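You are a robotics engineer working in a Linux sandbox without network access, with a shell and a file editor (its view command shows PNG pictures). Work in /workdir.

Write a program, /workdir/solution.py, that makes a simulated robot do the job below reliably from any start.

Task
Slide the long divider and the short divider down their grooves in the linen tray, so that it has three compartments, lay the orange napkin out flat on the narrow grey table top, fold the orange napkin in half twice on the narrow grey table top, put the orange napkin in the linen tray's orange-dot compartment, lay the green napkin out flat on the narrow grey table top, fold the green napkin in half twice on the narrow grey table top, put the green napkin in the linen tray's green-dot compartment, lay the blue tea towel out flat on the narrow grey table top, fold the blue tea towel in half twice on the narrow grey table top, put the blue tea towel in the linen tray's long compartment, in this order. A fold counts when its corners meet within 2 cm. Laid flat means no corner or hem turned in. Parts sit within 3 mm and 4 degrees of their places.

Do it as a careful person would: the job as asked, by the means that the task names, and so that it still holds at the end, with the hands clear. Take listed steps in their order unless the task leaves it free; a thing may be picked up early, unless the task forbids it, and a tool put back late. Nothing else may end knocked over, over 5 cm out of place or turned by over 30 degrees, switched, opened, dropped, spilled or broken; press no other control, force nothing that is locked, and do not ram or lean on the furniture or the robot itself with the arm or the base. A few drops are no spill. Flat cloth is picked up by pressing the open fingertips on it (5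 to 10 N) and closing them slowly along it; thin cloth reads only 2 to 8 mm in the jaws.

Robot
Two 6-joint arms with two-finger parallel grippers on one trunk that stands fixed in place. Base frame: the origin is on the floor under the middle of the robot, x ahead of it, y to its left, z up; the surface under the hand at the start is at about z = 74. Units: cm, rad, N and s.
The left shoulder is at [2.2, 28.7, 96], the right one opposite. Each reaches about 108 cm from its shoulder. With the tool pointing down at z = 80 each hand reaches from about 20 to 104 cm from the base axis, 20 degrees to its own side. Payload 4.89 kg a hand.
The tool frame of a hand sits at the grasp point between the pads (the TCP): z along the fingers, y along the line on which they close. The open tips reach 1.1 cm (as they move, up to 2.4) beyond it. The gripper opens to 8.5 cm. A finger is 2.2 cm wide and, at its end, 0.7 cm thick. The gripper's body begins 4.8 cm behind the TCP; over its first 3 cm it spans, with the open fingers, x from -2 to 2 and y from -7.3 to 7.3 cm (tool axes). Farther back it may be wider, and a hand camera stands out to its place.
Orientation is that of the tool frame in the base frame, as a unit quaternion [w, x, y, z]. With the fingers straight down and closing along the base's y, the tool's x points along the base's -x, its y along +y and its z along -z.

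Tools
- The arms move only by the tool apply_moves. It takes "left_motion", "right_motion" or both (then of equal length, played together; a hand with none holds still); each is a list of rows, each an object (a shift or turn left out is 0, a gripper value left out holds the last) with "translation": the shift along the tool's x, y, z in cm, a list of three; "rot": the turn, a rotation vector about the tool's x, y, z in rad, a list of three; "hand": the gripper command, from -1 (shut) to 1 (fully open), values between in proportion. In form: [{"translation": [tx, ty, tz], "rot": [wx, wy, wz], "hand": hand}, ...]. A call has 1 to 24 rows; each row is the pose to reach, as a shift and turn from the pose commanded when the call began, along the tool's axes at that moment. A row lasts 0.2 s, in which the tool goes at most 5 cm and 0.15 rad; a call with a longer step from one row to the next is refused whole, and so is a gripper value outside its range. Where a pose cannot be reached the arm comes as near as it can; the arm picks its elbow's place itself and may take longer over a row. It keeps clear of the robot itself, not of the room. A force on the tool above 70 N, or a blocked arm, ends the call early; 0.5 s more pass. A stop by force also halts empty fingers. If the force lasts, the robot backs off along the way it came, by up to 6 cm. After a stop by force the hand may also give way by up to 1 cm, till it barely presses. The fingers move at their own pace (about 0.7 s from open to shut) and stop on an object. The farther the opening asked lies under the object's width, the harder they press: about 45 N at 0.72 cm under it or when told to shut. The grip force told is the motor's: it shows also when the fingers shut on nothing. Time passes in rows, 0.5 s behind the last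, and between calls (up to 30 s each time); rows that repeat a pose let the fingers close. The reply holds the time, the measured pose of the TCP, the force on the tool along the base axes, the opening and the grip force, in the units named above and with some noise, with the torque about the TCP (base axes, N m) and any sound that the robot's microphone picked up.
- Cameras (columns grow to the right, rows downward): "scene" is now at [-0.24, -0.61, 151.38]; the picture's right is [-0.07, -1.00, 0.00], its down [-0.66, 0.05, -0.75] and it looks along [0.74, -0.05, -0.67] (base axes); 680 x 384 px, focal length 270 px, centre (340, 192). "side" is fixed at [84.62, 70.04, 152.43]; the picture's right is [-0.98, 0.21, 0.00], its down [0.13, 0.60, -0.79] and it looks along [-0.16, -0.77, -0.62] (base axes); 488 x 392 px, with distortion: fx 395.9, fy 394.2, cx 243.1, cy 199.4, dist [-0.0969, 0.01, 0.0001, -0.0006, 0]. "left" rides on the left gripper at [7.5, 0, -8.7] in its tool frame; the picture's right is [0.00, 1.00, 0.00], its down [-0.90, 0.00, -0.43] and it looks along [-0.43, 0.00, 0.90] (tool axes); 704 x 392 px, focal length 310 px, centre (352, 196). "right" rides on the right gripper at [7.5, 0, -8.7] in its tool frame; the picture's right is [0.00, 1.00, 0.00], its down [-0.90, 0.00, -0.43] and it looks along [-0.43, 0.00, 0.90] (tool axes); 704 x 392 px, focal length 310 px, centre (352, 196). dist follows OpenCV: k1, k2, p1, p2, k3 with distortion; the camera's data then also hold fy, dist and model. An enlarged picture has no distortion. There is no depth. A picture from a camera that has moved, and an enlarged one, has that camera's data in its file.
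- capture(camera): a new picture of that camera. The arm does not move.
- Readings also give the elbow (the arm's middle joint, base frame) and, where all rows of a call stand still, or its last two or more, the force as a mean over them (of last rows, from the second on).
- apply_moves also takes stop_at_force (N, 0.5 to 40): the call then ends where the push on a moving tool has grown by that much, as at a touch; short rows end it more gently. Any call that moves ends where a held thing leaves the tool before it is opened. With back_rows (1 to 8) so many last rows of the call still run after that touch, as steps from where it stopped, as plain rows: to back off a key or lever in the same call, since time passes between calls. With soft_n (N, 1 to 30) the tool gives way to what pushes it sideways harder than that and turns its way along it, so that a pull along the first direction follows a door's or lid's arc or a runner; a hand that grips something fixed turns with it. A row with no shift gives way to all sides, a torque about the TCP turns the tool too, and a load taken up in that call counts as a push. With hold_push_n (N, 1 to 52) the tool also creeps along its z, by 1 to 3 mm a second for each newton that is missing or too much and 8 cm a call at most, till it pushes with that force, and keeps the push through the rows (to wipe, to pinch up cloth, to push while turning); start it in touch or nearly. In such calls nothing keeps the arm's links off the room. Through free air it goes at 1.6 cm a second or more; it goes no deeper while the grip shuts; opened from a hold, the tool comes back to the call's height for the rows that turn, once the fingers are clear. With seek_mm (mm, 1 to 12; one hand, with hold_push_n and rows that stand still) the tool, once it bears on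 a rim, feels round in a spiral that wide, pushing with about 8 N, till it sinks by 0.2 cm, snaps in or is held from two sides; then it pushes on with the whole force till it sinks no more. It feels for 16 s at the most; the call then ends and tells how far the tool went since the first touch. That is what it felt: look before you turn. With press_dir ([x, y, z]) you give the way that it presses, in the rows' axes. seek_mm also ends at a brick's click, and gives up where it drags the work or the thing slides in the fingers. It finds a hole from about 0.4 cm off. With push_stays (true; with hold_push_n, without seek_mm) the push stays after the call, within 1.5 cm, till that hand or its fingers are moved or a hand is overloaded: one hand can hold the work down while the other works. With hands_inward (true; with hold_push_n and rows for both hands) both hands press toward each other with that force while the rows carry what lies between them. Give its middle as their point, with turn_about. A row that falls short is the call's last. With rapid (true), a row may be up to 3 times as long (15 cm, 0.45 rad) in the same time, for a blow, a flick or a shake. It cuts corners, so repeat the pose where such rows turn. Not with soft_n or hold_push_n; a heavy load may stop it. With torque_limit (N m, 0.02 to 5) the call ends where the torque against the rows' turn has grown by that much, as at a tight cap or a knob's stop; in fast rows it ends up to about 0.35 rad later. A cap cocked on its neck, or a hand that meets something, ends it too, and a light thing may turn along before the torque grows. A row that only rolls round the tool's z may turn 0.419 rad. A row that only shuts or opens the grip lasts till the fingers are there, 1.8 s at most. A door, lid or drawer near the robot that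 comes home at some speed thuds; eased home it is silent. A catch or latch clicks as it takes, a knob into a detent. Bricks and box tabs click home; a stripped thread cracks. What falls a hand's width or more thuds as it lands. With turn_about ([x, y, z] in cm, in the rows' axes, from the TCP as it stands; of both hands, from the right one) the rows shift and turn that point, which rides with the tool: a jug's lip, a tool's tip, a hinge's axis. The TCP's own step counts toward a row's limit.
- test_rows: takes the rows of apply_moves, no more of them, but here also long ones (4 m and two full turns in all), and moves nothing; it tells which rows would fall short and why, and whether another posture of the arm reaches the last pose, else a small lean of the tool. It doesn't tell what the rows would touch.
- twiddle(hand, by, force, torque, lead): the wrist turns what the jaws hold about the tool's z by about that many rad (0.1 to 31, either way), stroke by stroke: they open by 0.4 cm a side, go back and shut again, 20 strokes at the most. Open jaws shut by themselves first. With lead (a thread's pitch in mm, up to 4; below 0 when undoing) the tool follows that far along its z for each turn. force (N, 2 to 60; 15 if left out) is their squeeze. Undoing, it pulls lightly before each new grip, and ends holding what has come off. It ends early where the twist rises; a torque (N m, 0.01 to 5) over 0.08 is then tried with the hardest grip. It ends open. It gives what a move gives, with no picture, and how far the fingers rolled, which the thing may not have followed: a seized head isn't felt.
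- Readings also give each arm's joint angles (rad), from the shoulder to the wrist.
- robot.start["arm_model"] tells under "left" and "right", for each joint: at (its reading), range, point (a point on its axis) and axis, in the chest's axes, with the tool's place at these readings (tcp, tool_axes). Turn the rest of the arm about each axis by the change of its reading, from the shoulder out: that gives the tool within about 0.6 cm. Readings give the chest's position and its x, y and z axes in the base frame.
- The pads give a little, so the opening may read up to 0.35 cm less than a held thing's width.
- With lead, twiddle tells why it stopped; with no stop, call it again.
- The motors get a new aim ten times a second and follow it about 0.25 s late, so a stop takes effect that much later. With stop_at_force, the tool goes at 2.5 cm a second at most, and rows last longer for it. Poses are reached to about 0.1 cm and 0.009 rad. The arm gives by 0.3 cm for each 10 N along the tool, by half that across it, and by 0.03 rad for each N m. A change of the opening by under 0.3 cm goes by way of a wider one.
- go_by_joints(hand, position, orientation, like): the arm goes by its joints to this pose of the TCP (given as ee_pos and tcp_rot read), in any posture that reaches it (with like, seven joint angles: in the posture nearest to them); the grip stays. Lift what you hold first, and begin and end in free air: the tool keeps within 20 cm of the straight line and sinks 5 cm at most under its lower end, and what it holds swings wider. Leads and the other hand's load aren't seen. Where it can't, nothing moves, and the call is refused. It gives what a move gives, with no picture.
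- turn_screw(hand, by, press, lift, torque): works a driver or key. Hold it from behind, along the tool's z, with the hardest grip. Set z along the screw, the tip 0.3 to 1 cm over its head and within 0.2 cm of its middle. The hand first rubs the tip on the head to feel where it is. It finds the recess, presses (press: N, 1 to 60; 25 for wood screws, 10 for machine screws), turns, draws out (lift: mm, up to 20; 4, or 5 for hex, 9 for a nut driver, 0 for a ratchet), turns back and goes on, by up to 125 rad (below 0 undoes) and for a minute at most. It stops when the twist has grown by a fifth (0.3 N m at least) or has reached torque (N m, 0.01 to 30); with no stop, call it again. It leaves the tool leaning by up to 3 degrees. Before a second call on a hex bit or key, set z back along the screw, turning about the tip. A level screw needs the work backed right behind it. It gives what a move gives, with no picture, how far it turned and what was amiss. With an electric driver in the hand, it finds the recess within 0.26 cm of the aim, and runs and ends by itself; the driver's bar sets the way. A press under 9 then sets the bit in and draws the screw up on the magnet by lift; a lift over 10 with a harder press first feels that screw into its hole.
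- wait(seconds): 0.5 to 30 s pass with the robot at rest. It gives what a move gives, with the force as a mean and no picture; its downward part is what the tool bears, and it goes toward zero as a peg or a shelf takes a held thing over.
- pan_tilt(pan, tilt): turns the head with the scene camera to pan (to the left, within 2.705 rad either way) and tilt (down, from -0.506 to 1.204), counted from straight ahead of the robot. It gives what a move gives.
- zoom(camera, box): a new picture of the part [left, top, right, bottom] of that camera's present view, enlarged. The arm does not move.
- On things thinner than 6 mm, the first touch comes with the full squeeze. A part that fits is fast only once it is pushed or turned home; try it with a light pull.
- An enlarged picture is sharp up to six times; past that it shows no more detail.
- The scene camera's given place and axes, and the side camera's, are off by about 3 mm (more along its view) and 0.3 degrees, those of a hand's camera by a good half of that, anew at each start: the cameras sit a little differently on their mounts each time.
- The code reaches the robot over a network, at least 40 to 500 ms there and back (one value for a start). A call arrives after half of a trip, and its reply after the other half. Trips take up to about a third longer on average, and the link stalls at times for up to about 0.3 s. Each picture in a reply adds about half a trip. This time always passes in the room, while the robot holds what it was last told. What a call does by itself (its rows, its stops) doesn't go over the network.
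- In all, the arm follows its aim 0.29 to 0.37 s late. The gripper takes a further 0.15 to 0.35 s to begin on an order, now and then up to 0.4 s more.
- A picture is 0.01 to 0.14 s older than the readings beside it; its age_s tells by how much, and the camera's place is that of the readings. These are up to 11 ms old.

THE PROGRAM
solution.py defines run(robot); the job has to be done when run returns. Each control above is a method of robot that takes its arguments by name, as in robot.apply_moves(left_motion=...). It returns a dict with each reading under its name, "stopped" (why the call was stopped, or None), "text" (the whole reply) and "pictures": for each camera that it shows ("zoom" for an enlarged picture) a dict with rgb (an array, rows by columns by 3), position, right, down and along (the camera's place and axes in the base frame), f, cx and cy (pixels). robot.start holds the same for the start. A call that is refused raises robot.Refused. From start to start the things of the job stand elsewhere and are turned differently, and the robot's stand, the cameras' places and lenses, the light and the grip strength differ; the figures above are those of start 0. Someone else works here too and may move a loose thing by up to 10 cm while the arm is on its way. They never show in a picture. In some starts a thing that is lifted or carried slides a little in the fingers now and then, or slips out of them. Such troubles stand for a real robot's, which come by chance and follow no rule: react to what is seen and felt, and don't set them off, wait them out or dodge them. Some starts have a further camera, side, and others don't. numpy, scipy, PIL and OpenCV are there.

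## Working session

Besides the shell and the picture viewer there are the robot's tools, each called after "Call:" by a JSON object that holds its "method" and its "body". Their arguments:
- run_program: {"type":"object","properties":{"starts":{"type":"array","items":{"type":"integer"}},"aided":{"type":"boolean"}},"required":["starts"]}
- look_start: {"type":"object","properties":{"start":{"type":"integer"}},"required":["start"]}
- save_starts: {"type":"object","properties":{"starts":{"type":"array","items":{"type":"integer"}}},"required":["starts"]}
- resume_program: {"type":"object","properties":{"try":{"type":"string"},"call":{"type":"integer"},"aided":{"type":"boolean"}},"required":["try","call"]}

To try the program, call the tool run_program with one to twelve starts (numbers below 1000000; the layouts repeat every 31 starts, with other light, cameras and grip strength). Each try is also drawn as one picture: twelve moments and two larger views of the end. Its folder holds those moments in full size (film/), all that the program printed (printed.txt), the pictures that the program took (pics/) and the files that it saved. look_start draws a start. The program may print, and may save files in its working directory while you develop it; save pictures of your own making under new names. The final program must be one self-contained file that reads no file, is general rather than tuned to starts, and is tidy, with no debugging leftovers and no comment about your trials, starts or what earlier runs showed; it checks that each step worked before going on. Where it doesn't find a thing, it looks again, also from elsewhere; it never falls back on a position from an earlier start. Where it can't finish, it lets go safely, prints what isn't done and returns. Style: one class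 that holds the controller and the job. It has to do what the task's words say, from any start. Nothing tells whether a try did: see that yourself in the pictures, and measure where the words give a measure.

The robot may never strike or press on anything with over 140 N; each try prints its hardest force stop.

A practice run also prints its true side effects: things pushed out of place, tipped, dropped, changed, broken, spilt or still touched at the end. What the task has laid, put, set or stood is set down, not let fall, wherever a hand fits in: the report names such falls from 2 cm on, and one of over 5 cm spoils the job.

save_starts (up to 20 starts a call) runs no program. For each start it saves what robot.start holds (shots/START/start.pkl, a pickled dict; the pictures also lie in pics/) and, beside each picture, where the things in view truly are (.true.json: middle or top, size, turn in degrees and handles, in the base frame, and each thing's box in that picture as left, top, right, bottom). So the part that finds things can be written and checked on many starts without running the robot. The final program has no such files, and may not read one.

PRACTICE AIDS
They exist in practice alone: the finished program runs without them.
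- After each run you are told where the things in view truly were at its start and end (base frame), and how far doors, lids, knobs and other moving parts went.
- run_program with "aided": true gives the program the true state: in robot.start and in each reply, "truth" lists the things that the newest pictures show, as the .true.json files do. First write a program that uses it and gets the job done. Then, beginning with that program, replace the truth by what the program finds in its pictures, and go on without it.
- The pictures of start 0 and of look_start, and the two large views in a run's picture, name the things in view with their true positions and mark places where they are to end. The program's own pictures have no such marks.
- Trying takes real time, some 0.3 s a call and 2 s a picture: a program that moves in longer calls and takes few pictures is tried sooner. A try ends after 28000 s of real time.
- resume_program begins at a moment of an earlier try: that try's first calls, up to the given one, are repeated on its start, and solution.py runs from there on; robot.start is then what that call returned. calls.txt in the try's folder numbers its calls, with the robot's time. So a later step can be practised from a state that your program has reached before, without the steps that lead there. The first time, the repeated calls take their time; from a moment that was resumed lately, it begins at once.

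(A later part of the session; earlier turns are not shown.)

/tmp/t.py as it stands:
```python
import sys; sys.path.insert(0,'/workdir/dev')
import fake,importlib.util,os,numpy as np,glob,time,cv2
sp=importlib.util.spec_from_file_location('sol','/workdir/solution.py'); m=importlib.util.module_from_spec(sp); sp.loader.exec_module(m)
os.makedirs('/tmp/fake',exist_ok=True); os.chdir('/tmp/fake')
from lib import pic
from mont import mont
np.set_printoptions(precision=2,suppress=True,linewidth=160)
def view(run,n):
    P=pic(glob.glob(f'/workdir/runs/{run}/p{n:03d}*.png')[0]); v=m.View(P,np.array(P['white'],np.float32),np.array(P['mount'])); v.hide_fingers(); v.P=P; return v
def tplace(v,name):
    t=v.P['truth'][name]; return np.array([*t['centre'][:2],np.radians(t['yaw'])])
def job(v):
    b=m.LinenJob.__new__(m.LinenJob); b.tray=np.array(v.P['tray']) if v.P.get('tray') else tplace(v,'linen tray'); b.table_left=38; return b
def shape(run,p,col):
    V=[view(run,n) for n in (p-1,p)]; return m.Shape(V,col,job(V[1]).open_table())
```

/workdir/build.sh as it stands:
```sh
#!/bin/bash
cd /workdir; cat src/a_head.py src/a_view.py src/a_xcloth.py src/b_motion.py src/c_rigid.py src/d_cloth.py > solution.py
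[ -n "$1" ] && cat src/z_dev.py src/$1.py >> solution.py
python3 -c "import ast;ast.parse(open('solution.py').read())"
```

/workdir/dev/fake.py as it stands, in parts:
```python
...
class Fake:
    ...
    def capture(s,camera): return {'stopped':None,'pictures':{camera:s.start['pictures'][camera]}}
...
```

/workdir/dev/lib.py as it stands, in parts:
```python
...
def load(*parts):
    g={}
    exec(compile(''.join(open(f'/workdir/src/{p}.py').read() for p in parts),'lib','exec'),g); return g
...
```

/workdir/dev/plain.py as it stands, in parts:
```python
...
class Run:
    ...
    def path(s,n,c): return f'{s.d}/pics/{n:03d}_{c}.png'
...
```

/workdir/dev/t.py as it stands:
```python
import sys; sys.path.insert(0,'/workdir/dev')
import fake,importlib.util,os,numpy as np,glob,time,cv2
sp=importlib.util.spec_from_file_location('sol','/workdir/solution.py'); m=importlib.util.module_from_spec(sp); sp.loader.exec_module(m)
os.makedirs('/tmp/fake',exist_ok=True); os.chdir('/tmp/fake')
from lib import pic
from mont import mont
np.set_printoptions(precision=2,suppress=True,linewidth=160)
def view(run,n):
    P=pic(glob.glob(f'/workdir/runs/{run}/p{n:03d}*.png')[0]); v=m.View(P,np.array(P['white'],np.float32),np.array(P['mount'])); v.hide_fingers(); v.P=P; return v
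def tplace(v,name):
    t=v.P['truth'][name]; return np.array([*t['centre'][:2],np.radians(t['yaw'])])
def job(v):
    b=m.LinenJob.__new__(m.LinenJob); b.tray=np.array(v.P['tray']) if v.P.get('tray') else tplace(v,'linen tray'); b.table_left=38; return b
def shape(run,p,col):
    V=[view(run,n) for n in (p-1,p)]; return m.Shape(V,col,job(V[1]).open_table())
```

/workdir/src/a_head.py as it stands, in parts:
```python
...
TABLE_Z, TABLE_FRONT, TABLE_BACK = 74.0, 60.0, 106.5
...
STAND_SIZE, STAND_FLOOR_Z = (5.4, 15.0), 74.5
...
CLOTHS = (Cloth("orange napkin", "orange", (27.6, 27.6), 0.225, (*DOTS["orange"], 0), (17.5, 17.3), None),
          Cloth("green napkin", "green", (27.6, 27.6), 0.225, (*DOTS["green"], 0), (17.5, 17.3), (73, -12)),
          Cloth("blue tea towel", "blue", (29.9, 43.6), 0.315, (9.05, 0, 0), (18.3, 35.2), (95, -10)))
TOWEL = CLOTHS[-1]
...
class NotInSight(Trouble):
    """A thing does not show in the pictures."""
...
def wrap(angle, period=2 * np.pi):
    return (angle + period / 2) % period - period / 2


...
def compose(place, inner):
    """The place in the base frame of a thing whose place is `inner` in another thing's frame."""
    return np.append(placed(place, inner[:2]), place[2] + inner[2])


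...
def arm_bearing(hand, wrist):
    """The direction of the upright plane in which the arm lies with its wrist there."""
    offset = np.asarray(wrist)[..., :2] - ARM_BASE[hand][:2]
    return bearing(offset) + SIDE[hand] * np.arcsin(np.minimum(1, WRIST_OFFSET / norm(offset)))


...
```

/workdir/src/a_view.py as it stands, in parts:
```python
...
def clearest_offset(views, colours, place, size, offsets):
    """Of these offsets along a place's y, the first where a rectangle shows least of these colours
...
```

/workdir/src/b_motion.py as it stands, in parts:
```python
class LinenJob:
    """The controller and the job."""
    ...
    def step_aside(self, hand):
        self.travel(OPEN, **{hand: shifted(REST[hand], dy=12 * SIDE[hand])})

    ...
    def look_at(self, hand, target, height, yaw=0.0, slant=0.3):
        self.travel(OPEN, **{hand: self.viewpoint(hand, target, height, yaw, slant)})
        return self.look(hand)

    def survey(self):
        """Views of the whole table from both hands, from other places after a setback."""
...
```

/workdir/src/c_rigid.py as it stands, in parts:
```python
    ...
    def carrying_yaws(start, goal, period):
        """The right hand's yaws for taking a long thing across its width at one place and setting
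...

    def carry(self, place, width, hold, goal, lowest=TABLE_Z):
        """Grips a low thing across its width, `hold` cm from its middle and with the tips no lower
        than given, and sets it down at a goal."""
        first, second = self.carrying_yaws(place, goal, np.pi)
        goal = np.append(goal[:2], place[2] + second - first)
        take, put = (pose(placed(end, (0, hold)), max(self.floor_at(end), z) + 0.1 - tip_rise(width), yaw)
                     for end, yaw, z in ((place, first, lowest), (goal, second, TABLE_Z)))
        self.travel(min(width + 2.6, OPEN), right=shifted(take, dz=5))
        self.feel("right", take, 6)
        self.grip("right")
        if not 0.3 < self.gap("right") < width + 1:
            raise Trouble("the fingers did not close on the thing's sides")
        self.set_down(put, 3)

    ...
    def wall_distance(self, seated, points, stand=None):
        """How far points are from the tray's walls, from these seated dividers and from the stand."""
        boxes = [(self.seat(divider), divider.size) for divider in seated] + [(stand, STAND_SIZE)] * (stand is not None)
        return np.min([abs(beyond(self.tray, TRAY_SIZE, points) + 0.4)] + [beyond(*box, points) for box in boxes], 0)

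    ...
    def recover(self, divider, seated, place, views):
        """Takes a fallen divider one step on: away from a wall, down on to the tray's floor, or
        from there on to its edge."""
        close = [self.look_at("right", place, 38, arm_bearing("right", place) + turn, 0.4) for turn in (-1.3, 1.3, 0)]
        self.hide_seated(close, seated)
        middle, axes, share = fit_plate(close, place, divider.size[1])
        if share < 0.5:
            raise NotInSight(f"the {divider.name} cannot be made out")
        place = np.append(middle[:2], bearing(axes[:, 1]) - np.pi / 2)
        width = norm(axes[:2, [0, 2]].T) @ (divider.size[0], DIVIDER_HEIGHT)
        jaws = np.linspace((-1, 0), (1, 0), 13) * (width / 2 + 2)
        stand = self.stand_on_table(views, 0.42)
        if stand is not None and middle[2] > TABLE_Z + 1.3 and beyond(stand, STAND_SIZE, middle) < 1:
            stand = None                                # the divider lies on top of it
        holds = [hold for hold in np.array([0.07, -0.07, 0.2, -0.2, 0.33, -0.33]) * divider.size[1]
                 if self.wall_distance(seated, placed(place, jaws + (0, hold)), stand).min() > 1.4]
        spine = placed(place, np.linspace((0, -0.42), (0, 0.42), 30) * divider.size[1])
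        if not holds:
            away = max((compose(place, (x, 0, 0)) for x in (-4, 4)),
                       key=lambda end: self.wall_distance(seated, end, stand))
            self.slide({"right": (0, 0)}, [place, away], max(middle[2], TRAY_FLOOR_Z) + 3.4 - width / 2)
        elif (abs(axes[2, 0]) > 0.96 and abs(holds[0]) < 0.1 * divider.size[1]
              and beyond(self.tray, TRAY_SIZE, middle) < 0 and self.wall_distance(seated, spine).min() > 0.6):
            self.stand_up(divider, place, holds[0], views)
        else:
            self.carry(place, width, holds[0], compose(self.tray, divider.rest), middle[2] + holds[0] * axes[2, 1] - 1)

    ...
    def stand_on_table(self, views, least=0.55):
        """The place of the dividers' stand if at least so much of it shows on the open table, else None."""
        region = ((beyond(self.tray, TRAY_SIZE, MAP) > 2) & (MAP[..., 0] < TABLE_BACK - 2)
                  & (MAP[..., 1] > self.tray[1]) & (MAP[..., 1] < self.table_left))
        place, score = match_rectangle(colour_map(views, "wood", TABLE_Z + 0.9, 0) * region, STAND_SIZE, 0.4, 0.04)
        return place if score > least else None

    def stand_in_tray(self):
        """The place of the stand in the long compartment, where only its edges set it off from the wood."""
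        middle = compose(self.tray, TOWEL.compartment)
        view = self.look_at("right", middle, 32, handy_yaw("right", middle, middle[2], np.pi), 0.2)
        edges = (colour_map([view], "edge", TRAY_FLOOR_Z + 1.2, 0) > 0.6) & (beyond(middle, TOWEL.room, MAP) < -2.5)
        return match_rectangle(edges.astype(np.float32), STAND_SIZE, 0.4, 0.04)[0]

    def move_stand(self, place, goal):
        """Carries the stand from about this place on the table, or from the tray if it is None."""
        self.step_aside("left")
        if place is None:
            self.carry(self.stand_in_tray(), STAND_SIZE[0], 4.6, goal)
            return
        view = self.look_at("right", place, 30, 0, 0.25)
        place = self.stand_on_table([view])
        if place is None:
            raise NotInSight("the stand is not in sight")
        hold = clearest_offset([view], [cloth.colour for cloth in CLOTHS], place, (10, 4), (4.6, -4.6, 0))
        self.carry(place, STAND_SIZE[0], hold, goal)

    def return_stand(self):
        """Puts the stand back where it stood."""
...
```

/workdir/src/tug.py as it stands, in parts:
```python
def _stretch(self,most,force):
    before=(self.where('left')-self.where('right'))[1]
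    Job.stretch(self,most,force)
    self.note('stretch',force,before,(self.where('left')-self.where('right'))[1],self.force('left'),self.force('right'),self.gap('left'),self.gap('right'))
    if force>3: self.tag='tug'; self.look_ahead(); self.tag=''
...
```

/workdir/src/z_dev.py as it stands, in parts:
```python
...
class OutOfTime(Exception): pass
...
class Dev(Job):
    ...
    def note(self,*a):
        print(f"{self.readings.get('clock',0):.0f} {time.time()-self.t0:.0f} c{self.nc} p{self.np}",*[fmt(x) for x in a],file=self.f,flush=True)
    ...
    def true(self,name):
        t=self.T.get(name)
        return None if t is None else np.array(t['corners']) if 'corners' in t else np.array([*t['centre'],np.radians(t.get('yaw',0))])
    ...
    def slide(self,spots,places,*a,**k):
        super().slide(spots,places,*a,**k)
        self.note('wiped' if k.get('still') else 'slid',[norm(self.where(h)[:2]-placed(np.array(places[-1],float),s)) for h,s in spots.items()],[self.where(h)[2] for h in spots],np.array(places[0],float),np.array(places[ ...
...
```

```bash
cd /workdir && sed -n 60,250p src/a_head.py; python3 - <<'E'
import sys; sys.path.insert(0,'/workdir/dev')
from t import *
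home=np.array([68.7,-17.8,np.radians(11)]); tray=np.array([85.8,-59.2,np.radians(-91)])
b=m.compose(tray,m.TOWEL.compartment)
print(b, m.LinenJob.carrying_yaws(home,b,np.pi), m.LinenJob.carrying_yaws(b,home,np.pi))
E
```

```text
    """A step did not work out."""


class NotInSight(Trouble):
    """A thing does not show in the pictures."""


# ---------------------------------------------------------------- geometry

def wrap(angle, period=2 * np.pi):
    return (angle + period / 2) % period - period / 2


def norm(vector):
    return np.linalg.norm(vector, axis=-1)


def unit(vector):
    vector = np.asarray(vector, float)
    return vector / np.maximum(norm(vector), 1e-9)[..., None]


def heading(angle):
    return np.array([np.cos(angle), np.sin(angle)])


def bearing(vector):
    return np.arctan2(vector[..., 1], vector[..., 0])


def cross2(a, b):
    return a[..., 0] * b[..., 1] - a[..., 1] * b[..., 0]


def at_height(points, z):
    points = np.asarray(points, float)[..., :2]
    return np.concatenate([points, np.broadcast_to(z, points.shape[:-1])[..., None]], -1)


def placed(place, points):
    """Points given in the frame of a thing at place = (x, y, yaw), in the base frame."""
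    points = np.array(points, float)
    c, s = heading(place[2])
    points[..., :2] = points[..., :2] @ np.array([[c, s], [-s, c]]) + place[:2]
    return points


def compose(place, inner):
    """The place in the base frame of a thing whose place is `inner` in another thing's frame."""
    return np.append(placed(place, inner[:2]), place[2] + inner[2])


def rectangle(length, width):
    return np.array([[1, 1], [-1, 1], [-1, -1], [1, -1]]) * [length / 2, width / 2]


def pose(xy, z, yaw=0.0, lean=(0.0, 0.0)):
    return np.array([xy[0], xy[1], z, yaw, lean[0], lean[1]], float)


def shifted(poses, dx=0.0, dy=0.0, dz=0.0):
    return poses + np.array([dx, dy, dz, 0, 0, 0])


def tool_axes(poses):
    """Rotation matrices of the tool frame."""
    poses = np.asarray(poses, float)
    zero = np.zeros_like(poses[..., 0])
    lean = Rotation.from_rotvec(np.stack([poses[..., 5], -poses[..., 4], zero], -1))
    turn = Rotation.from_rotvec(np.stack([zero, zero, poses[..., 3]], -1))
    return (lean * turn).as_matrix() @ TOOL_DOWN


def pose_of(hand, tcp, axes):
    """The pose of a hand whose tool frame has this origin and these axes."""
    along = axes[:, 2]
    lean = unit(along[:2]) * np.arctan2(norm(along[:2]), -along[2])
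    turn = Rotation.from_rotvec([-lean[1], lean[0], 0]).as_matrix() @ axes @ TOOL_DOWN
    tips = tcp + TIP * along
    outward = arm_bearing(hand, tips - HAND_LENGTH * along)
    return pose(tips, tips[2], outward + wrap(bearing(turn[:, 0]) - outward), lean)


def arm_bearing(hand, wrist):
    """The direction of the upright plane in which the arm lies with its wrist there."""
    offset = np.asarray(wrist)[..., :2] - ARM_BASE[hand][:2]
    return bearing(offset) + SIDE[hand] * np.arcsin(np.minimum(1, WRIST_OFFSET / norm(offset)))


Arm = namedtuple("Arm", "axes wrist link outward sideways stretch roll")


def arm_at(hand, poses):
    """How the arm stands at these poses."""
    axes = tool_axes(poses)
    wrist = poses[..., :3] - HAND_LENGTH * axes[..., 2]
    angle = arm_bearing(hand, wrist)
    outward = at_height(np.moveaxis(heading(angle), 0, -1), 0.0)
    sideways = np.cross([0, 0, 1], outward)
    link = unit(np.cross(axes[..., 2], sideways))
    end = wrist - WRIST_LINK * link - ARM_BASE[hand]
    stretch = np.hypot((end * outward).sum(-1), end[..., 2])
    roll = np.arctan2((link * axes[..., 1]).sum(-1), -(link * axes[..., 0]).sum(-1))
    rough = angle - poses[..., 3]
    return Arm(axes, wrist, link, outward, sideways * SIDE[hand], stretch, rough + wrap(roll - rough))


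def within_reach(hand, poses):
    """These poses, with the fingers leaning outward wherever the arm would fall short."""
    poses = np.array(poses, float)
    for _ in range(12):
        excess = np.maximum(arm_at(hand, poses).stretch - MAX_STRETCH, 0)
        if np.all(excess < 0.1):
            break
        away = unit(poses[..., :2] - ARM_BASE[hand][:2])
        poses[..., 4:] += away * np.minimum(excess / 25, 0.2)[..., None]
    return poses


def farthest_x(hand, y, radius):
    """The x at this y that lies so far from the arm's base."""
    return ARM_BASE[hand][0] + np.sqrt(max(radius ** 2 - (y - ARM_BASE[hand][1]) ** 2, 0))


def handy_yaw(hand, xy, yaw, period=2 * np.pi):
    """The equivalent of this yaw that rolls the wrist least."""
    outward = arm_bearing(hand, xy)
    return outward + wrap(yaw - outward, period)


def arm_spheres(hand, poses, gap):
    """Centres and radii of spheres that cover the hand, the wrist and the forearm."""
    arm = arm_at(hand, poses)
    parts = [(7.5, 0, -11.1, 2.7), (4.5, 0, -14, 2.0), (0, 0, -11.5, 3.8), (0, 0, -15.5, 4.2),
             (0, 0, -20, 4.3), (0, 0, -25, 5.5), (0, 0, -29, 5.5)]
    for side in (1, -1):
        parts += [(0, side * (gap / 2 + 0.4), -1.3, 1.2), (0, side * (gap / 2 + 1.2), -4.5, 1.5),
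                  (0, side * (4.4 + 0.11 * gap), -9, 2.1)]
    parts = np.array(parts)
    centres = poses[..., None, :3] + parts[:, :3] @ np.swapaxes(arm.axes, -1, -2)
    joint = arm.wrist - WRIST_LINK * arm.link
    end = joint + WRIST_OFFSET * arm.sideways
    span = unit(end - ARM_BASE[hand])
    upward = np.cross(span, arm.sideways * SIDE[hand])
    bend = np.arccos(np.clip((arm.stretch ** 2 + FOREARM ** 2 - UPPER_ARM ** 2)
                             / (2 * arm.stretch * FOREARM), -1, 1))[..., None]
    to_elbow = np.sin(bend) * upward - np.cos(bend) * span
    links = [joint + 4 * arm.link, joint - 2 * arm.link, (joint + end) / 2, end]
    links += [end + k * to_elbow for k in (7, 14, 21, 28)]
    return (np.concatenate([centres, np.stack(links, -2)], -2),
            np.concatenate([parts[:, 3], [5.5] * 4, [4.8] * 4]))


def arm_height(hand, poses):
    """The least height of the wrist and the forearm over the table at these poses."""
    centres, radii = arm_spheres(hand, poses, OPEN)
    heights = np.where(centres[..., 0] + radii > TABLE_FRONT, centres[..., 2] - radii - TABLE_Z, np.inf)
    return heights[..., -8:].min()


def arm_clearance(left, right, gap=OPEN):
    """The least distance between the two arms at these poses."""
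    (a, a_radii), (b, b_radii) = arm_spheres("left", left, gap), arm_spheres("right", right, gap)
    return (norm(a[..., None, :] - b[..., None, :, :]) - a_radii[:, None] - b_radii).min((-1, -2))

[ 85.64 -68.25  -1.59] (np.float64(-1.3788101090755203), np.float64(-0.017453292519943542)) (np.float64(-0.017453292519943098), np.float64(-1.3788101090755203))
```

```bash
cd /workdir && sed -n 20,200p src/z_dev.py; cat src/tug.py; ls src
```

```text
class Dev(Job):
    limit=1e9; zooms=True
    def __init__(self,robot):
        global DEV; DEV=self
        self.T={}; self.t0=time.time(); self.f=open('log.txt','w'); self.np=0; self.nc=0; self.tag=''; self.last_drawn=None
        self.readings=robot.start; self.layout=None
        self.take_truth(robot.start)
        if 'linen tray' in self.T:
            c=self.T['linen tray']['centre']
            self.layout=STARTS[min(STARTS,key=lambda k:np.hypot(k[0]-c[0],k[1]-c[1]))]
        super().__init__(robot)
    def take_truth(self,r):
        for t in r.get('truth',[]): self.T[t['name']]=t
    def note(self,*a):
        print(f"{self.readings.get('clock',0):.0f} {time.time()-self.t0:.0f} c{self.nc} p{self.np}",*[fmt(x) for x in a],file=self.f,flush=True)
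    def command(self,name,**kw):
        if time.time()-self.t0>self.limit: raise OutOfTime()
        r=super().command(name,**kw); self.nc+=1
        self.take_truth(r)
        if r.get('stopped') and 'by as much as was asked' not in r['stopped']: self.note('STOP',r['stopped'][:90])
        for k in r:
            if 'sound' in k or 'heard' in k: self.note('SOUND',r[k])
        if name in ('capture','zoom'):
            pic=list(r['pictures'].values())[0]; self.np+=1
            st=[f.name for f in traceback.extract_stack() if f.name not in ('command','look','look_at','look_ahead','traced','view_cloth','zoom_at','look_from') and f.name[0]!='<']
            n=f"p{self.np:03d}_{kw['camera']}{'Z' if name=='zoom' else ''}_{self.tag or st[-1]}"
            cv2.imwrite(n+'.png',pic['rgb'][:,:,::-1],[cv2.IMWRITE_PNG_COMPRESSION,1])
            meta={k:(v.tolist() if isinstance(v,np.ndarray) else v) for k,v in pic.items() if k!='rgb'}
            meta['truth']=self.T; meta['now']={k:v for k,v in self.readings.items() if k.startswith(('left_','right_','clock'))}
            meta['white']=self.white[kw['camera']].tolist(); meta['mount']=self.mount[kw['camera']].tolist()
            meta['tray']=None if self.tray is None else self.tray.tolist()
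            json.dump(meta,open(n+'.json','w'))
        return r
    def show(self,tag,*hs):
        n=self.readings
        self.note(tag,*[x for h in hs for x in (h[0],self.where(h),'F',self.force(h).round(0),'gap',n[h+'_finger_gap'],'gf',round(n[h+'_grip_force']))])
    def zoom_at(self,view,camera,point,half):
        u,v=view.project(point); h,w=view.hue.shape
        hh=min(max(view.focal*half/norm(np.asarray(point)-view.position),h/12),h/2-1); hw=hh*w/h
        u=np.clip(u,hw,w-hw); v=np.clip(v,hh,h-hh)
        self.command('zoom',camera=camera,box=[int(x) for x in (u-hw,v-hh,u+hw,v+hh)])
    def true(self,name):
        t=self.T.get(name)
        return None if t is None else np.array(t['corners']) if 'corners' in t else np.array([*t['centre'],np.radians(t.get('yaw',0))])
    def let_go_safely(self):
        self.note('SETBACK',sys.exc_info()[1],[f.name for f in traceback.extract_tb(sys.exc_info()[2]) if f.name!='traced'][2:])
        super().let_go_safely()
    def view_cloth(self,cloth,y):
        s=super().view_cloth(cloth,y); c=s.corners(); who=sys._getframe(1).f_code.co_name
        self.note('SEE',who,round(s.area/np.prod(cloth.size),2),'sides',norm(c-np.roll(c,1,0)).round(1),'gaps',s.gaps(c).round(1),'at',s.box()[0],'nearx',c[1:3,0].round(1))
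        y0=s.centre[1]; im=np.ascontiguousarray(top_image(s.views[0],y0)); px=lambda p:(int((y0+32-p[1])*8),int((108-p[0])*8))
        self.last_drawn=(im,px,f'top{self.np:03d}_{who}.png'); cv2.imwrite(self.last_drawn[2],im)
        if who=='neat_corners' and self.zooms:
            self.zoom_at(s.views[1],'right',at_height(s.centre,74.5),max(s.box()[1][0],s.box()[1][1]*0.56)*0.56)
        return s
    def pinch(self,grasps):
        if self.last_drawn:
            im,px,n=self.last_drawn; self.last_drawn=None
            for g in grasps.values():
                d=heading(g[3]+np.pi/2)*2.25; cv2.line(im,px(g[:2]+d),px(g[:2]-d),(0,255,255),3)
            cv2.imwrite(n,im)
        super().pinch(grasps); self.note('pinch',[self.gap(h) for h in grasps])
    def grip(self,*hs):
        super().grip(*hs); self.show('grip',*hs)
    def slide(self,spots,places,*a,**k):
        super().slide(spots,places,*a,**k)
        self.note('wiped' if k.get('still') else 'slid',[norm(self.where(h)[:2]-placed(np.array(places[-1],float),s)) for h,s in spots.items()],[self.where(h)[2] for h in spots],np.array(places[0],float),np.array(places[-1],float))
    def feel(self,hand,goal,force,*a):
        r=super().feel(hand,goal,force,*a)
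        if sys._getframe(1).f_code.co_name=='press_home': self.note('height',self.where(hand)[2]-79.4,r)
        return r
    def locate_tray(self,view,tol):
        old=self.tray; r=super().locate_tray(view,tol)
        if old is not None and (not r or old is not self.tray): self.note('TRAY CHANGED',r,self.tray-old)
        return r
    def is_stowed(self,cloth):
        r=super().is_stowed(cloth)
        if self.zooms: self.zoom_at(self.look('right'),'right',at_height(placed(self.tray,cloth.compartment[:2]),75),max(cloth.size)*0.33)
        t=self.true(cloth.name); p=compose(self.tray,cloth.compartment)
        self.note('STOWED',r,None if t is None else placed([0,0,-p[2]],t-[*p[:2],0]).round(1)); return r
def trace(name,before):
    inner=getattr(Dev,name)
    def traced(self,*a,**k):
        if before: self.note('>',name,*[x for x in a if not isinstance(x,(View,Shape,dict,list)) and np.size(fmt(x))and len(fmt(x))<40])
        r=inner(self,*a,**k)
        if not before: self.note('<',name,r)
        return r
    traced.__name__=name
    setattr(Dev,name,traced)
for n in 'fit_divider unhook take_out turn_round recover stand_up put_away move_heap carry fold stow relay spread lift_by trail draw_in return_stand'.split(): trace(n,True)
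for n in 'spot_divider find_divider probe_grooves press_home stand_on_table stand_in_tray make_room'.split(): trace(n,False)
_fit=fit_box
def fit_box(views,colour,place,size,*a,**k):
    r=_fit(views,colour,place,size,*a,**k)
    if size==TRAY_SIZE and 'DEV' in globals() and any(f.name in('check_tray','measure_tray') for f in traceback.extract_stack()): DEV.note('fit',r[0]-place,r[2])
    return r
_fp=fit_plate
def fit_plate(*a):
    r=_fp(*a); DEV.note('plate',r[0],r[1][:,0],r[1][:,1],r[2],[DEV.true(d.name) for d in DIVIDERS]); return r
_fc=find_corner
def find_corner(view,colour,guess,side):
    r=_fc(view,colour,guess,side); DEV.note('aim',None if r is None else (r-guess).round(1)); return r
_rect=Shape.is_rectangle
def _rect2(s,size,*a):
    r=_rect(s,size,*a)
    if sys._getframe(1).f_code.co_name=='is_stowed':
        c=s.corners(); DEV.note('intray',r,round(s.area/np.prod(size),2),norm(c-np.roll(c,1,0)).round(1),s.gaps(c).round(1))
    return r
Shape.is_rectangle=_rect2
def _stretch(self,most,force):
    before=(self.where('left')-self.where('right'))[1]
    Job.stretch(self,most,force)
    self.note('stretch',force,before,(self.where('left')-self.where('right'))[1],self.force('left'),self.force('right'),self.gap('left'),self.gap('right'))
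    if force>3: self.tag='tug'; self.look_ahead(); self.tag=''
Dev.stretch=_stretch
def _flatten(self,cloth,at,y):
    Job.flatten(self,cloth,at,y)
    for k in range(2):
        s=self.view_cloth(cloth,y); c=s.hem_corners(cloth.size)
        if c is None: break
        self.tugging=True
        with self.forgiving(): self.relay(cloth,s,c,y)
    Job.flatten(self,cloth,y,y)
Dev.flatten=_flatten
def run(robot):
    b=Dev(robot); b.limit=900
    try:
        b.persist(b.measure_tray)
        for d in DIVIDERS: b.persist(b.fit_divider,d)
        b.put_away(CLOTHS[0])
    except Exception: b.note(traceback.format_exc())
    b.note('END')
a_head.py
a_view.py
a_xcloth.py
b_motion.py
c_rigid.py
d_cloth.py
drop.py
full.py
lay.py
tug.py
z_dev.py
```

```bash
cd /workdir && cat src/drop.py src/lay.py src/full.py; cat dev/ed.py; sed -n 96,112p runs/036_start82/calls.txt; grep -n "def match_rectangle" -A32 src/a_view.py;  grep -n "def fit_plate" -A40 src/a_view.py
```

```text
PLAN={0:(0,'lift'),1:(0,'view'),2:(0,'low'),3:(1,'lift'),4:(1,'view'),5:(1,'low'),6:(0,'mid'),7:None,8:(1,'mid'),9:(0,'view'),10:(1,'view'),11:None,
 12:(0,'lift'),13:(0,'view'),14:(0,'mid'),15:(1,'lift'),16:(1,'view'),17:(1,'mid'),18:(0,'mid'),19:(0,'view'),20:(1,'view'),21:(1,'mid'),22:(0,'lift'),23:(1,'lift'),24:(0,'view')}
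class Drop(Dev):
    done=False
    def insert_divider(self,d,grasp):
        p=PLAN.get(self.layout)
        if p and not self.done and DIVIDERS[p[0]] is d:
            self.done=True
            aim=self.placing_pose(grasp,compose(self.tray,d.seat),d.period); vp=self.viewpoint('right',self.tray,38,aim[3],0.3); now=self.where('right')
            goal={'lift':now+[0.5,-1.5,0,0.1,0.05,0],'view':vp+[0,0,0,0,0.04,0.03],'mid':0.5*now+0.5*vp,'low':aim+[0.5,0.4,7,0.03,0.03,0]}[p[1]]
            self.move(right=[goal]); self.set_gap(3,'right'); self.command('wait',seconds=1); self.note('DROPPED',p)
            raise Trouble('dropped')
        super().insert_divider(d,grasp)
    def find_divider(self,d,*a):
        r=super().find_divider(d,*a); self.note('true',self.true(d.name)); return r
    def flatten(self,*a): raise OutOfTime()
def run(robot):
    b=Drop(robot); b.limit=800
    try: b.run()
    except OutOfTime: pass
    except Exception: b.note(traceback.format_exc())
    b.note('END')
class Lay(Dev):
    def peek(self,tag,target,yaw):
        h=heading(yaw); self.travel(OPEN,right=pose(np.array(target)-8.1*h,82.5,yaw,0.5*h))
        self.tag=tag; self.command('zoom',camera='right',box=[352-140,196-78,352+140,196+78]); self.tag=''
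    def seen(self,cloth,y): return self.view_cloth(cloth,y).corners()
    def spin(self,cloth,c,angle):
        m=c.mean(0); self.step_aside('left'); self.slide({'right':(0,0)},[(*m,0),(max(m[0],72),m[1],angle)],gap=8.0)
        return self.seen(cloth,m[1])
    def take(self,cloth,c,y,off):
        length=norm(c[[0,3]]-c[1:3]).mean()
        mid=self.bring_forward(cloth,c,y)[1:3,1].mean()+off; self.step_aside('left')
        self.grip_edge({'right':mid},0.6,0)
        self.move(speed=14,right=[hem_pose('right',(GRIP_X+run,mid),TABLE_Z+z,p,toe=0) for run,z,p in [(0.3,2.4,0.9),(0.6*length,0.8*length,0.2),(0.7*length,length+7,0.15)]])
        return mid,length-1.6
    def trial(self,cloth,c,y):
        side=1 if y<0 else -1     # open side
        self.step_aside('left'); self.peek('t0',c.mean(0),-1.3*side)
        c=self.spin(cloth,c,np.pi); side=-side
        order=[('c1',0,0.15,1.7),('c2',2.6,0.5,2.8)][::1 if (self.layout+(cloth.colour=='green'))%2 else -1]
        for tag,off,p,z in order:
            mid,h=self.take(cloth,c,y,off*side)
            P=lambda run,z,p:hem_pose('right',(68+run,mid),TABLE_Z+z,p,0,0)
            self.move(speed=14,right=[P(h-2.6,h+8,0.15)])
            self.move(speed=8,right=[P(h-2.6,h+2.5,0.15),P(h-1.2,h+1.2,0.15),P(h/2,h/2+1.8,p),P(2.2,z+1.8,p),P(0,z,p)])
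            self.set_gap(1.8,'right'); self.move(speed=8,right=[P(-1.8,z+(1 if p<0.3 else 3),p),P(-2,z+7,p)])
            self.peek(tag,(72.5,y),-1.3*side); c=self.seen(cloth,y)
        c=self.spin(cloth,c,np.pi); side=-side
        self.step_aside('left'); self.peek('t1',c.mean(0),-1.3*side)
        mid,h=self.take(cloth,c,y,0); L=h-0.7; H=5.0
        turn=wrap(self.tray[2],np.pi/2)-np.pi/2
        rim=np.append(self.tray[:2],turn); half=18.4 if abs(wrap(self.tray[2],np.pi))<0.8 else 19.0
        rim=compose(rim,(-half,-9,0))
        P=lambda run,z,p:hem_pose('right',placed(rim,(run,0)),TABLE_Z+z,p,turn,0)
        spot=at_height(placed(rim,(-7,-4)),76)
        self.command('pan_tilt',pan=float(bearing(spot)),tilt=0.8); cam=self.look_ahead()
        def go(tag,*ps):
            self.move(speed=8,right=[P(*p) for p in ps]); self.tag=tag; self.zoom_at(cam,'scene',spot,7); self.tag=''
        order=[('r1',1.05),('r2',0.5)][::1 if (self.layout//2+(cloth.colour=='green'))%2 else -1]
        for tag,p in order:
            self.move(speed=14,right=[P(-2,L+H+4,0.15),P(4.3,L+H+3,0.15)])
            go(tag+'a',(4.3,L+H-2.2,0.15),(-3.5,H+8.5,0.5),(-7.5,H+5.4,p))
            go(tag+'b',(-11,H+2.5,p),(-12.3,H+2.2,p))
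            go(tag+'c',(-12.8,4.6,min(p,0.75)),(-12.8,2.9,0.5))
            if tag==order[0][0]: self.move(speed=10,right=[P(-8,8,0.3),P(-5,L+H+4,0.15)])
        self.set_gap(1.8,'right'); self.move(speed=8,right=[P(-14.3,5.9,0.5),P(-14.8,11,0.5)])
        m=placed(rim,(-8.5,0)); self.peek(tag+'d',m,0)
        c=self.seen(cloth,m[1]); m=c.mean(0); self.step_aside('left')
        self.slide({'right':(0,0)},[(*m,0),(m[0],m[1]+5,0),(74,y,np.pi/2)],gap=8.0)
        return self.seen(cloth,y)
    def stow(self,cloth,corners,y):
        if cloth is not TOWEL and not getattr(self,'did'+cloth.colour,False):
            setattr(self,'did'+cloth.colour,True)
            try: corners=self.trial(cloth,corners,y)
            except Trouble as t:
                self.note('TRIAL FAILED',t); self.let_go_safely(); corners=self.seen(cloth,y)
        super().stow(cloth,corners,y)
    def is_stowed(self,cloth):
        super().is_stowed(cloth); return True
def run(robot):
    b=Lay(robot); b.limit=4600
    try: b.run()
    except Exception: b.note(traceback.format_exc())
    b.note('END')
def run(robot):
    b=Dev(robot); b.limit=4700
    try: b.run()
    except Exception: b.note(traceback.format_exc())
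    b.note('END')
def sub(path,a,b):
    path='/workdir/src/'+path+'.py'; s=open(path).read(); assert s.count(a)==1,(path,s.count(a),a); open(path,'w').write(s.replace(a,b))
96 140.7 s apply_moves
97 140.9 s capture
98 145.1 s apply_moves
99 147.5 s apply_moves
100 149.0 s apply_moves
101 150.2 s apply_moves
102 151.4 s apply_moves
103 152.3 s apply_moves
104 153.9 s apply_moves
105 155.0 s apply_moves
106 159.3 s apply_moves
107 159.5 s capture
108 159.9 s capture
109 163.5 s apply_moves
110 173.2 s apply_moves
111 173.4 s capture
112 178.4 s apply_moves
128:def match_rectangle(image, size, margin, step):
129-    """The place where a rectangle stands out best from its surroundings in a map, and how well."""
130-    half = int((np.hypot(*size[:2]) / 2 + margin + 2) / CELL)
131-    points = np.stack(np.mgrid[-half:half + 1, -half:half + 1], -1) * CELL
132-    best = (-np.inf, None)
133-    for yaw in np.arange(0, np.pi, step):
134-        distance = beyond(np.array([0, 0, yaw]), size, points)
135-        inside = (distance < 0.05) & (distance > -3)
136-        outside = (distance > margin) & (distance < margin + 1.5)
137-        kernel = (inside / inside.sum() - outside / outside.sum()).astype(np.float32)
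138-        scores = cv2.filter2D(image, -1, kernel, borderType=cv2.BORDER_REPLICATE)
139-        cell = np.unravel_index(scores.argmax(), scores.shape)
140-        if scores[cell] > best[0]:
141-            best = (scores[cell], np.append(MAP[cell], yaw))
142-    return best[1], best[0]
143-
144-
145-def box_outline(view, place, size, low, high):
146-    """Points on the edges that bound a box in a view, and the edges' directions, in its frame."""
147-    corners = rectangle(*size)
148-    camera = placed([0, 0, -place[2]], view.position[:2] - place[:2])
149-    points, directions = [], []
150-    for start, end in zip(corners, np.roll(corners, -1, 0)):
151-        count = max(int(norm(end - start)), 5)
152-        along = start + np.linspace(0, 1, count + 4)[2:-2, None] * (end - start)
153-        points.append(at_height(along, high if cross2(end - start, camera - start) > 0 else low))
154-        directions.append(at_height(np.tile(unit(end - start), (count, 1)), 0.0))
155-    return np.concatenate(points), np.concatenate(directions)
156-
157-
158-def find_edges(view, colour, points, directions, reach):
159-    """The strongest changes of a colour within `reach` cm across an anticlockwise outline; where it
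160-    fades counts most. Returns which points have one, its pixels, and the outline's normals there."""
234:def fit_plate(views, guess, length):
235-    """The pose of a divider that lies anyhow near a guess: its middle, and as columns the directions
236-    of its thickness, length and height. Also returns the share of it that shows as brown."""
237-    def points(values):
238-        axes = Rotation.from_euler("ZXY", values[3:].T).as_matrix()
239-        return values[:3].T[..., None, :] + grid @ np.swapaxes(axes, -1, -2), axes
240-
241-    def misfit(values):
242-        plate, axes = points(values)
243-        return -sum(view.sample(weight, view.project(plate)).mean(-1)
244-                    * (0.15 + abs((unit(values[:3].T - view.position) * axes[..., 0]).sum(-1)))
245-                    for view, weight in zip(views, weights))
246-
247-    grid = np.array(list(product([0], np.linspace(-0.5, 0.5, 24) * length, np.linspace(-0.5, 0.5, 7) * DIVIDER_HEIGHT)))
248-    weights = [(view.clear * (view.mask("brown") - 0.35)).astype(np.float32) for view in views]
249-    expected = np.array([*guess[:2], TABLE_Z + 4, guess[2], 0, 0])
250-    spread = np.array([10, 10, 4, 0.8, 0.6, 1.9])
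251-    values = differential_evolution(misfit, list(zip(expected - spread, expected + spread)), popsize=40, maxiter=150,
252-                                    tol=0.003, seed=0, polish=False, vectorized=True, updating="deferred").x
253-    plate, axes = points(values)
254-    return values[:3], axes, np.mean([view.share("brown", plate) for view in views])
255-
256-
257-def clearest_offset(views, colours, place, size, offsets):
258-    """Of these offsets along a place's y, the first where a rectangle shows least of these colours
259-    to both sides of its middle."""
260-    footprint = np.stack(np.meshgrid(*[np.linspace(-side / 2, side / 2, 12) for side in size]), -1)
261-    footprint = footprint[abs(footprint[..., 0]) > 0.6]
262-    return min(offsets, key=lambda offset: round(20 * sum(
263-        view.share(colour, at_height(placed(place, footprint + [0, offset]), TABLE_Z + 2))
264-        for view in views for colour in colours)))
```

```bash
cd /workdir && python3 - <<'E'
import sys; sys.path.insert(0,'dev'); from ed import sub
sub('c_rigid','''                       key=lambda end: self.wall_distance(seated, end, stand))
            self.slide(''','''                       key=lambda end: self.wall_distance(seated, end, stand))
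            if away[0] < min(place[0], TABLE_FRONT + 4):
                away = place + (0.7, 10, 0)             # along the table's front, not over it
            self.slide(''')
sub('c_rigid','''    def carry(self, place, width, hold, goal, lowest=TABLE_Z):''','''    def carry(self, place, width, hold, goal, lowest=TABLE_Z, period=np.pi):''')
sub('c_rigid','''        first, second = self.carrying_yaws(place, goal, np.pi)
''','''        first, second = self.carrying_yaws(place, goal, period)
''')
sub('c_rigid','''        """Carries the stand from about this place on the table, or from the tray if it is None."""
        self.step_aside("left")
        if place is None:
            self.carry(self.stand_in_tray(), STAND_SIZE[0], 4.6, goal)
            return
        view = self.look_at("right", place, 30, 0, 0.25)
        place = self.stand_on_table([view])
        if place is None:
            raise NotInSight("the stand is not in sight")
        hold = clearest_offset([view], [cloth.colour for cloth in CLOTHS], place, (10, 4), (4.6, -4.6, 0))
        self.carry(place, STAND_SIZE[0], hold, goal)
''','''        """Carries the stand from about this place on the table, or from the tray if it is None. Its
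        ends look alike, so it is kept within one half circle to come home the same way round."""
        self.step_aside("left")
        if place is None:
            place, hold = self.stand_in_tray(), 4.6
        else:
            view = self.look_at("right", place, 30, 0, 0.25)
            place = self.stand_on_table([view])
            if place is None:
                raise NotInSight("the stand is not in sight")
            hold = clearest_offset([view], [cloth.colour for cloth in CLOTHS], place, (10, 4), (4.6, -4.6, 0))
        before, after = (wrap(end[2] - self.stand_home[2] + np.pi / 4, np.pi) for end in (place, goal))
        self.carry(place, STAND_SIZE[0], hold, np.append(goal[:2], place[2] + after - before), period=2 * np.pi)
''')
# the tug experiment leaves the development wrapper
s=open('src/z_dev.py').read(); i=s.find('def _stretch(')
print(i)
E
cat > src/edge.py <<'E'
class Edge(Dev):
    def flatten(self,*a):
        self.return_stand(); self.survey(); self.note('stand',self.true('divider stand'),self.stand_home); raise OutOfTime()
def run(robot):
    if 'pictures' not in robot.start or len(robot.start['pictures'])<3:
        robot.start['pictures']={c:robot.capture(camera=c)['pictures'][c] for c in ('left','right','scene')}
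    b=Edge(robot); b.limit=600
    try: b.run()
    except OutOfTime: pass
    except Exception: b.note(traceback.format_exc())
    b.note('END')
E
./build.sh edge; python3 - <<'E'
import sys; sys.path.insert(0,'/workdir/dev')
from t import *
import json
# rolls of the stand's carries over all layouts, old rule and new
worst=0
for k in range(31):
    T={}
    for f in glob.glob(f'/workdir/shots/{k}/pics/*.true.json'):
        for t in json.load(open(f))['things']: T[t['name']]=t
    if 'divider stand' not in T or 'linen tray' not in T: print(k,'n/a'); continue
    P=lambda n:np.array([*T[n]['centre'][:2],np.radians(T[n]['yaw'])])
    home=P('divider stand'); b=m.compose(P('linen tray'),m.TOWEL.compartment)
    out=[]
    for a,g in((home,b),(b,home)):
        be,af=(m.wrap(e[2]-home[2]+np.pi/4,np.pi) for e in(a,g))
        new=m.LinenJob.carrying_yaws(a,np.append(g[:2],a[2]+af-be),2*np.pi); old=m.LinenJob.carrying_yaws(a,g,np.pi)
        r=lambda y:max(abs(y[0]-m.arm_bearing('right',a)),abs(y[1]-m.arm_bearing('right',g)))
        out+=[*new,r(new),r(old),be]
    print(k,np.round(out,2))
E
grep -n "def white_balance" -A12 src/a_view.py
```

```text
-1
0 [ 1.59  0.02  1.36  1.36  0.79  0.02  1.59  1.36  1.36 -0.79]
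1 [ 1.55  0.1   1.26  1.26  0.79  0.1   1.55  1.26  1.26 -0.66]
2 [ 1.59  0.    1.34  1.34  0.79  0.    1.59  1.34  1.34 -0.8 ]
3 [ 1.48 -0.16  1.19  1.19  0.79 -0.16  1.48  1.19  1.19 -0.86]
4 [ 1.34  0.02  1.07  1.07  0.79  0.02  1.34  1.07  1.07 -0.54]
5 [ 1.57 -0.09  1.49  1.49  0.79 -0.09  1.57  1.49  1.49 -0.87]
6 [ 1.71 -0.16  1.46  1.46  0.79 -0.16  1.71  1.46  1.46 -1.08]
7 [ 1.5   0.07  1.23  1.23  0.79  0.07  1.5   1.23  1.23 -0.65]
8 [ 1.83 -0.02  1.52  1.52  0.79 -0.02  1.83  1.52  1.52 -1.06]
9 [ 1.57 -0.    1.37  1.37  0.79 -0.    1.57  1.37  1.37 -0.79]
10 [ 1.52  0.03  1.23  1.23  0.79  0.03  1.52  1.23  1.23 -0.7 ]
11 [-1.61 -1.68  1.79  1.35  0.79 -1.68 -1.61  1.79  1.35  0.72]
12 [ 1.48  0.17  1.37  1.37  0.79  0.17  1.48  1.37  1.37 -0.52]
13 [ 1.36 -0.02  1.08  1.08  0.79 -0.02  1.36  1.08  1.08 -0.59]
14 [-1.69 -1.47  1.84  1.3   0.79 -1.47 -1.69  1.84  1.3   1.01]
15 [ 1.54 -0.14  1.47  1.47  0.79 -0.14  1.54  1.47  1.47 -0.89]
16 [ 1.54 -0.07  1.32  1.32  0.79 -0.07  1.54  1.32  1.32 -0.82]
17 [ 1.68  0.05  1.46  1.46  0.79  0.05  1.68  1.46  1.46 -0.84]
18 [ 1.61 -0.03  1.5   1.5   0.79 -0.03  1.61  1.5   1.5  -0.86]
19 [ 1.33  0.02  1.03  1.03  0.79  0.02  1.33  1.03  1.03 -0.52]
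20 [ 1.47 -0.02  1.3   1.3   0.79 -0.02  1.47  1.3   1.3  -0.7 ]
21 [-1.68 -1.45  1.86  1.28  0.79 -1.45 -1.68  1.86  1.28  1.01]
22 [ 1.5  -0.02  1.39  1.39  0.79 -0.02  1.5   1.39  1.39 -0.73]
23 [-1.55 -1.71  1.82  1.33  0.79 -1.71 -1.55  1.82  1.33  0.63]
24 n/a
25 n/a
26 [ 1.55  0.03  1.28  1.28  0.79  0.03  1.55  1.28  1.28 -0.73]
27 [ 1.76 -0.02  1.6   1.55  0.79 -0.02  1.76  1.6   1.55 -0.99]
28 [ 1.66  0.12  1.37  1.37  0.79  0.12  1.66  1.37  1.37 -0.75]
29 [ 1.5  -0.05  1.41  1.41  0.79 -0.05  1.5   1.41  1.41 -0.77]
30 [ 1.55  0.05  1.25  1.25  0.79  0.05  1.55  1.25  1.25 -0.72]
14:def white_balance(rgb):
15-    """Channel gains that turn the nearly grey parts of a picture grey."""
16-    pixels = rgb[::3, ::3].reshape(-1, 3).astype(np.float32)
17-    pixels = pixels[(pixels.min(1) > 50) & (pixels.max(1) < 235)]
18-    gains = np.ones(3, np.float32)
19-    for limit in (0.3, 0.12):
20-        greys = pixels * gains
21-        greys = greys[greys.min(1) > (1 - limit) * greys.max(1)]
22-        if len(greys) > 100:
23-            gains /= np.median(greys / greys.mean(1, keepdims=True), 0)
24-    return gains
25-
26-
```

Call:
{"method": "resume_program", "body": {"try": "036_start82", "call": 105, "aided": true}}

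```text
start 82: the program ran to its end; ended at 740 s after 279 calls; force stops 0; side effects: blue towel is still touched; picture: runs/037_start82/film.png
truly, at the start (base frame, cm): linen tray middle [81.7, -56.9, 76.5], turned 89.0 degrees; long divider middle [65.7, -17.9, 76.9], turned -6.0 degrees; short divider middle [69.4, -18.3, 76.9], turned -6.0 degrees; orange napkin middle [86.1, -21.6, 75.9]; narrow grey table top top [83.3, -27.0, 74.0], turned -90.0 degrees; linen tray's orange-dot compartment top [72.6, -66.3, 74.6], turned 89.0 degrees; green napkin middle [74.5, 22.8, 75.8]; linen tray's green-dot compartment top [90.5, -66.5, 74.6], turned 89.0 degrees; blue tea towel middle [88.2, 5.3, 76.0]; linen tray's long compartment top [81.8, -47.9, 74.6], turned 89.0 degrees; divider stand middle [67.7, -18.1, 74.8], turned -6.0 degrees; door middle [5.0, -97.2, 99.9], turned to 0.0 degrees (shut 0.0, open 100.0)
truly, at the end (base frame, cm): linen tray middle [81.7, -56.9, 76.5], turned 89.0 degrees; long divider middle [81.6, -57.6, 77.0], turned 89.0 degrees; short divider middle [81.5, -66.4, 77.0], turned 180.0 degrees; orange napkin middle [86.1, -21.6, 75.9]; narrow grey table top top [83.3, -27.0, 74.0], turned -90.0 degrees; linen tray's orange-dot compartment top [72.6, -66.3, 74.6], turned 89.0 degrees; green napkin middle [74.5, 22.8, 75.8]; linen tray's green-dot compartment top [90.5, -66.5, 74.6], turned 89.0 degrees; blue tea towel middle [88.3, 5.2, 75.7]; linen tray's long compartment top [81.8, -47.9, 74.6], turned 89.0 degrees
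truly, parts that move: door turns from 0 (shut) to 100 (open) degrees: 0 at the start, 0 to 0 on the way, 0 at the end
Setback: stopped in row 12 (right hand): the held thing left the tool; the commanded pose is now the measured one
Setback: the short divider does not sit in its grooves
Setback: stopped in row 13 (right hand): the held thing left the tool; the commanded pose is now the measured one
```

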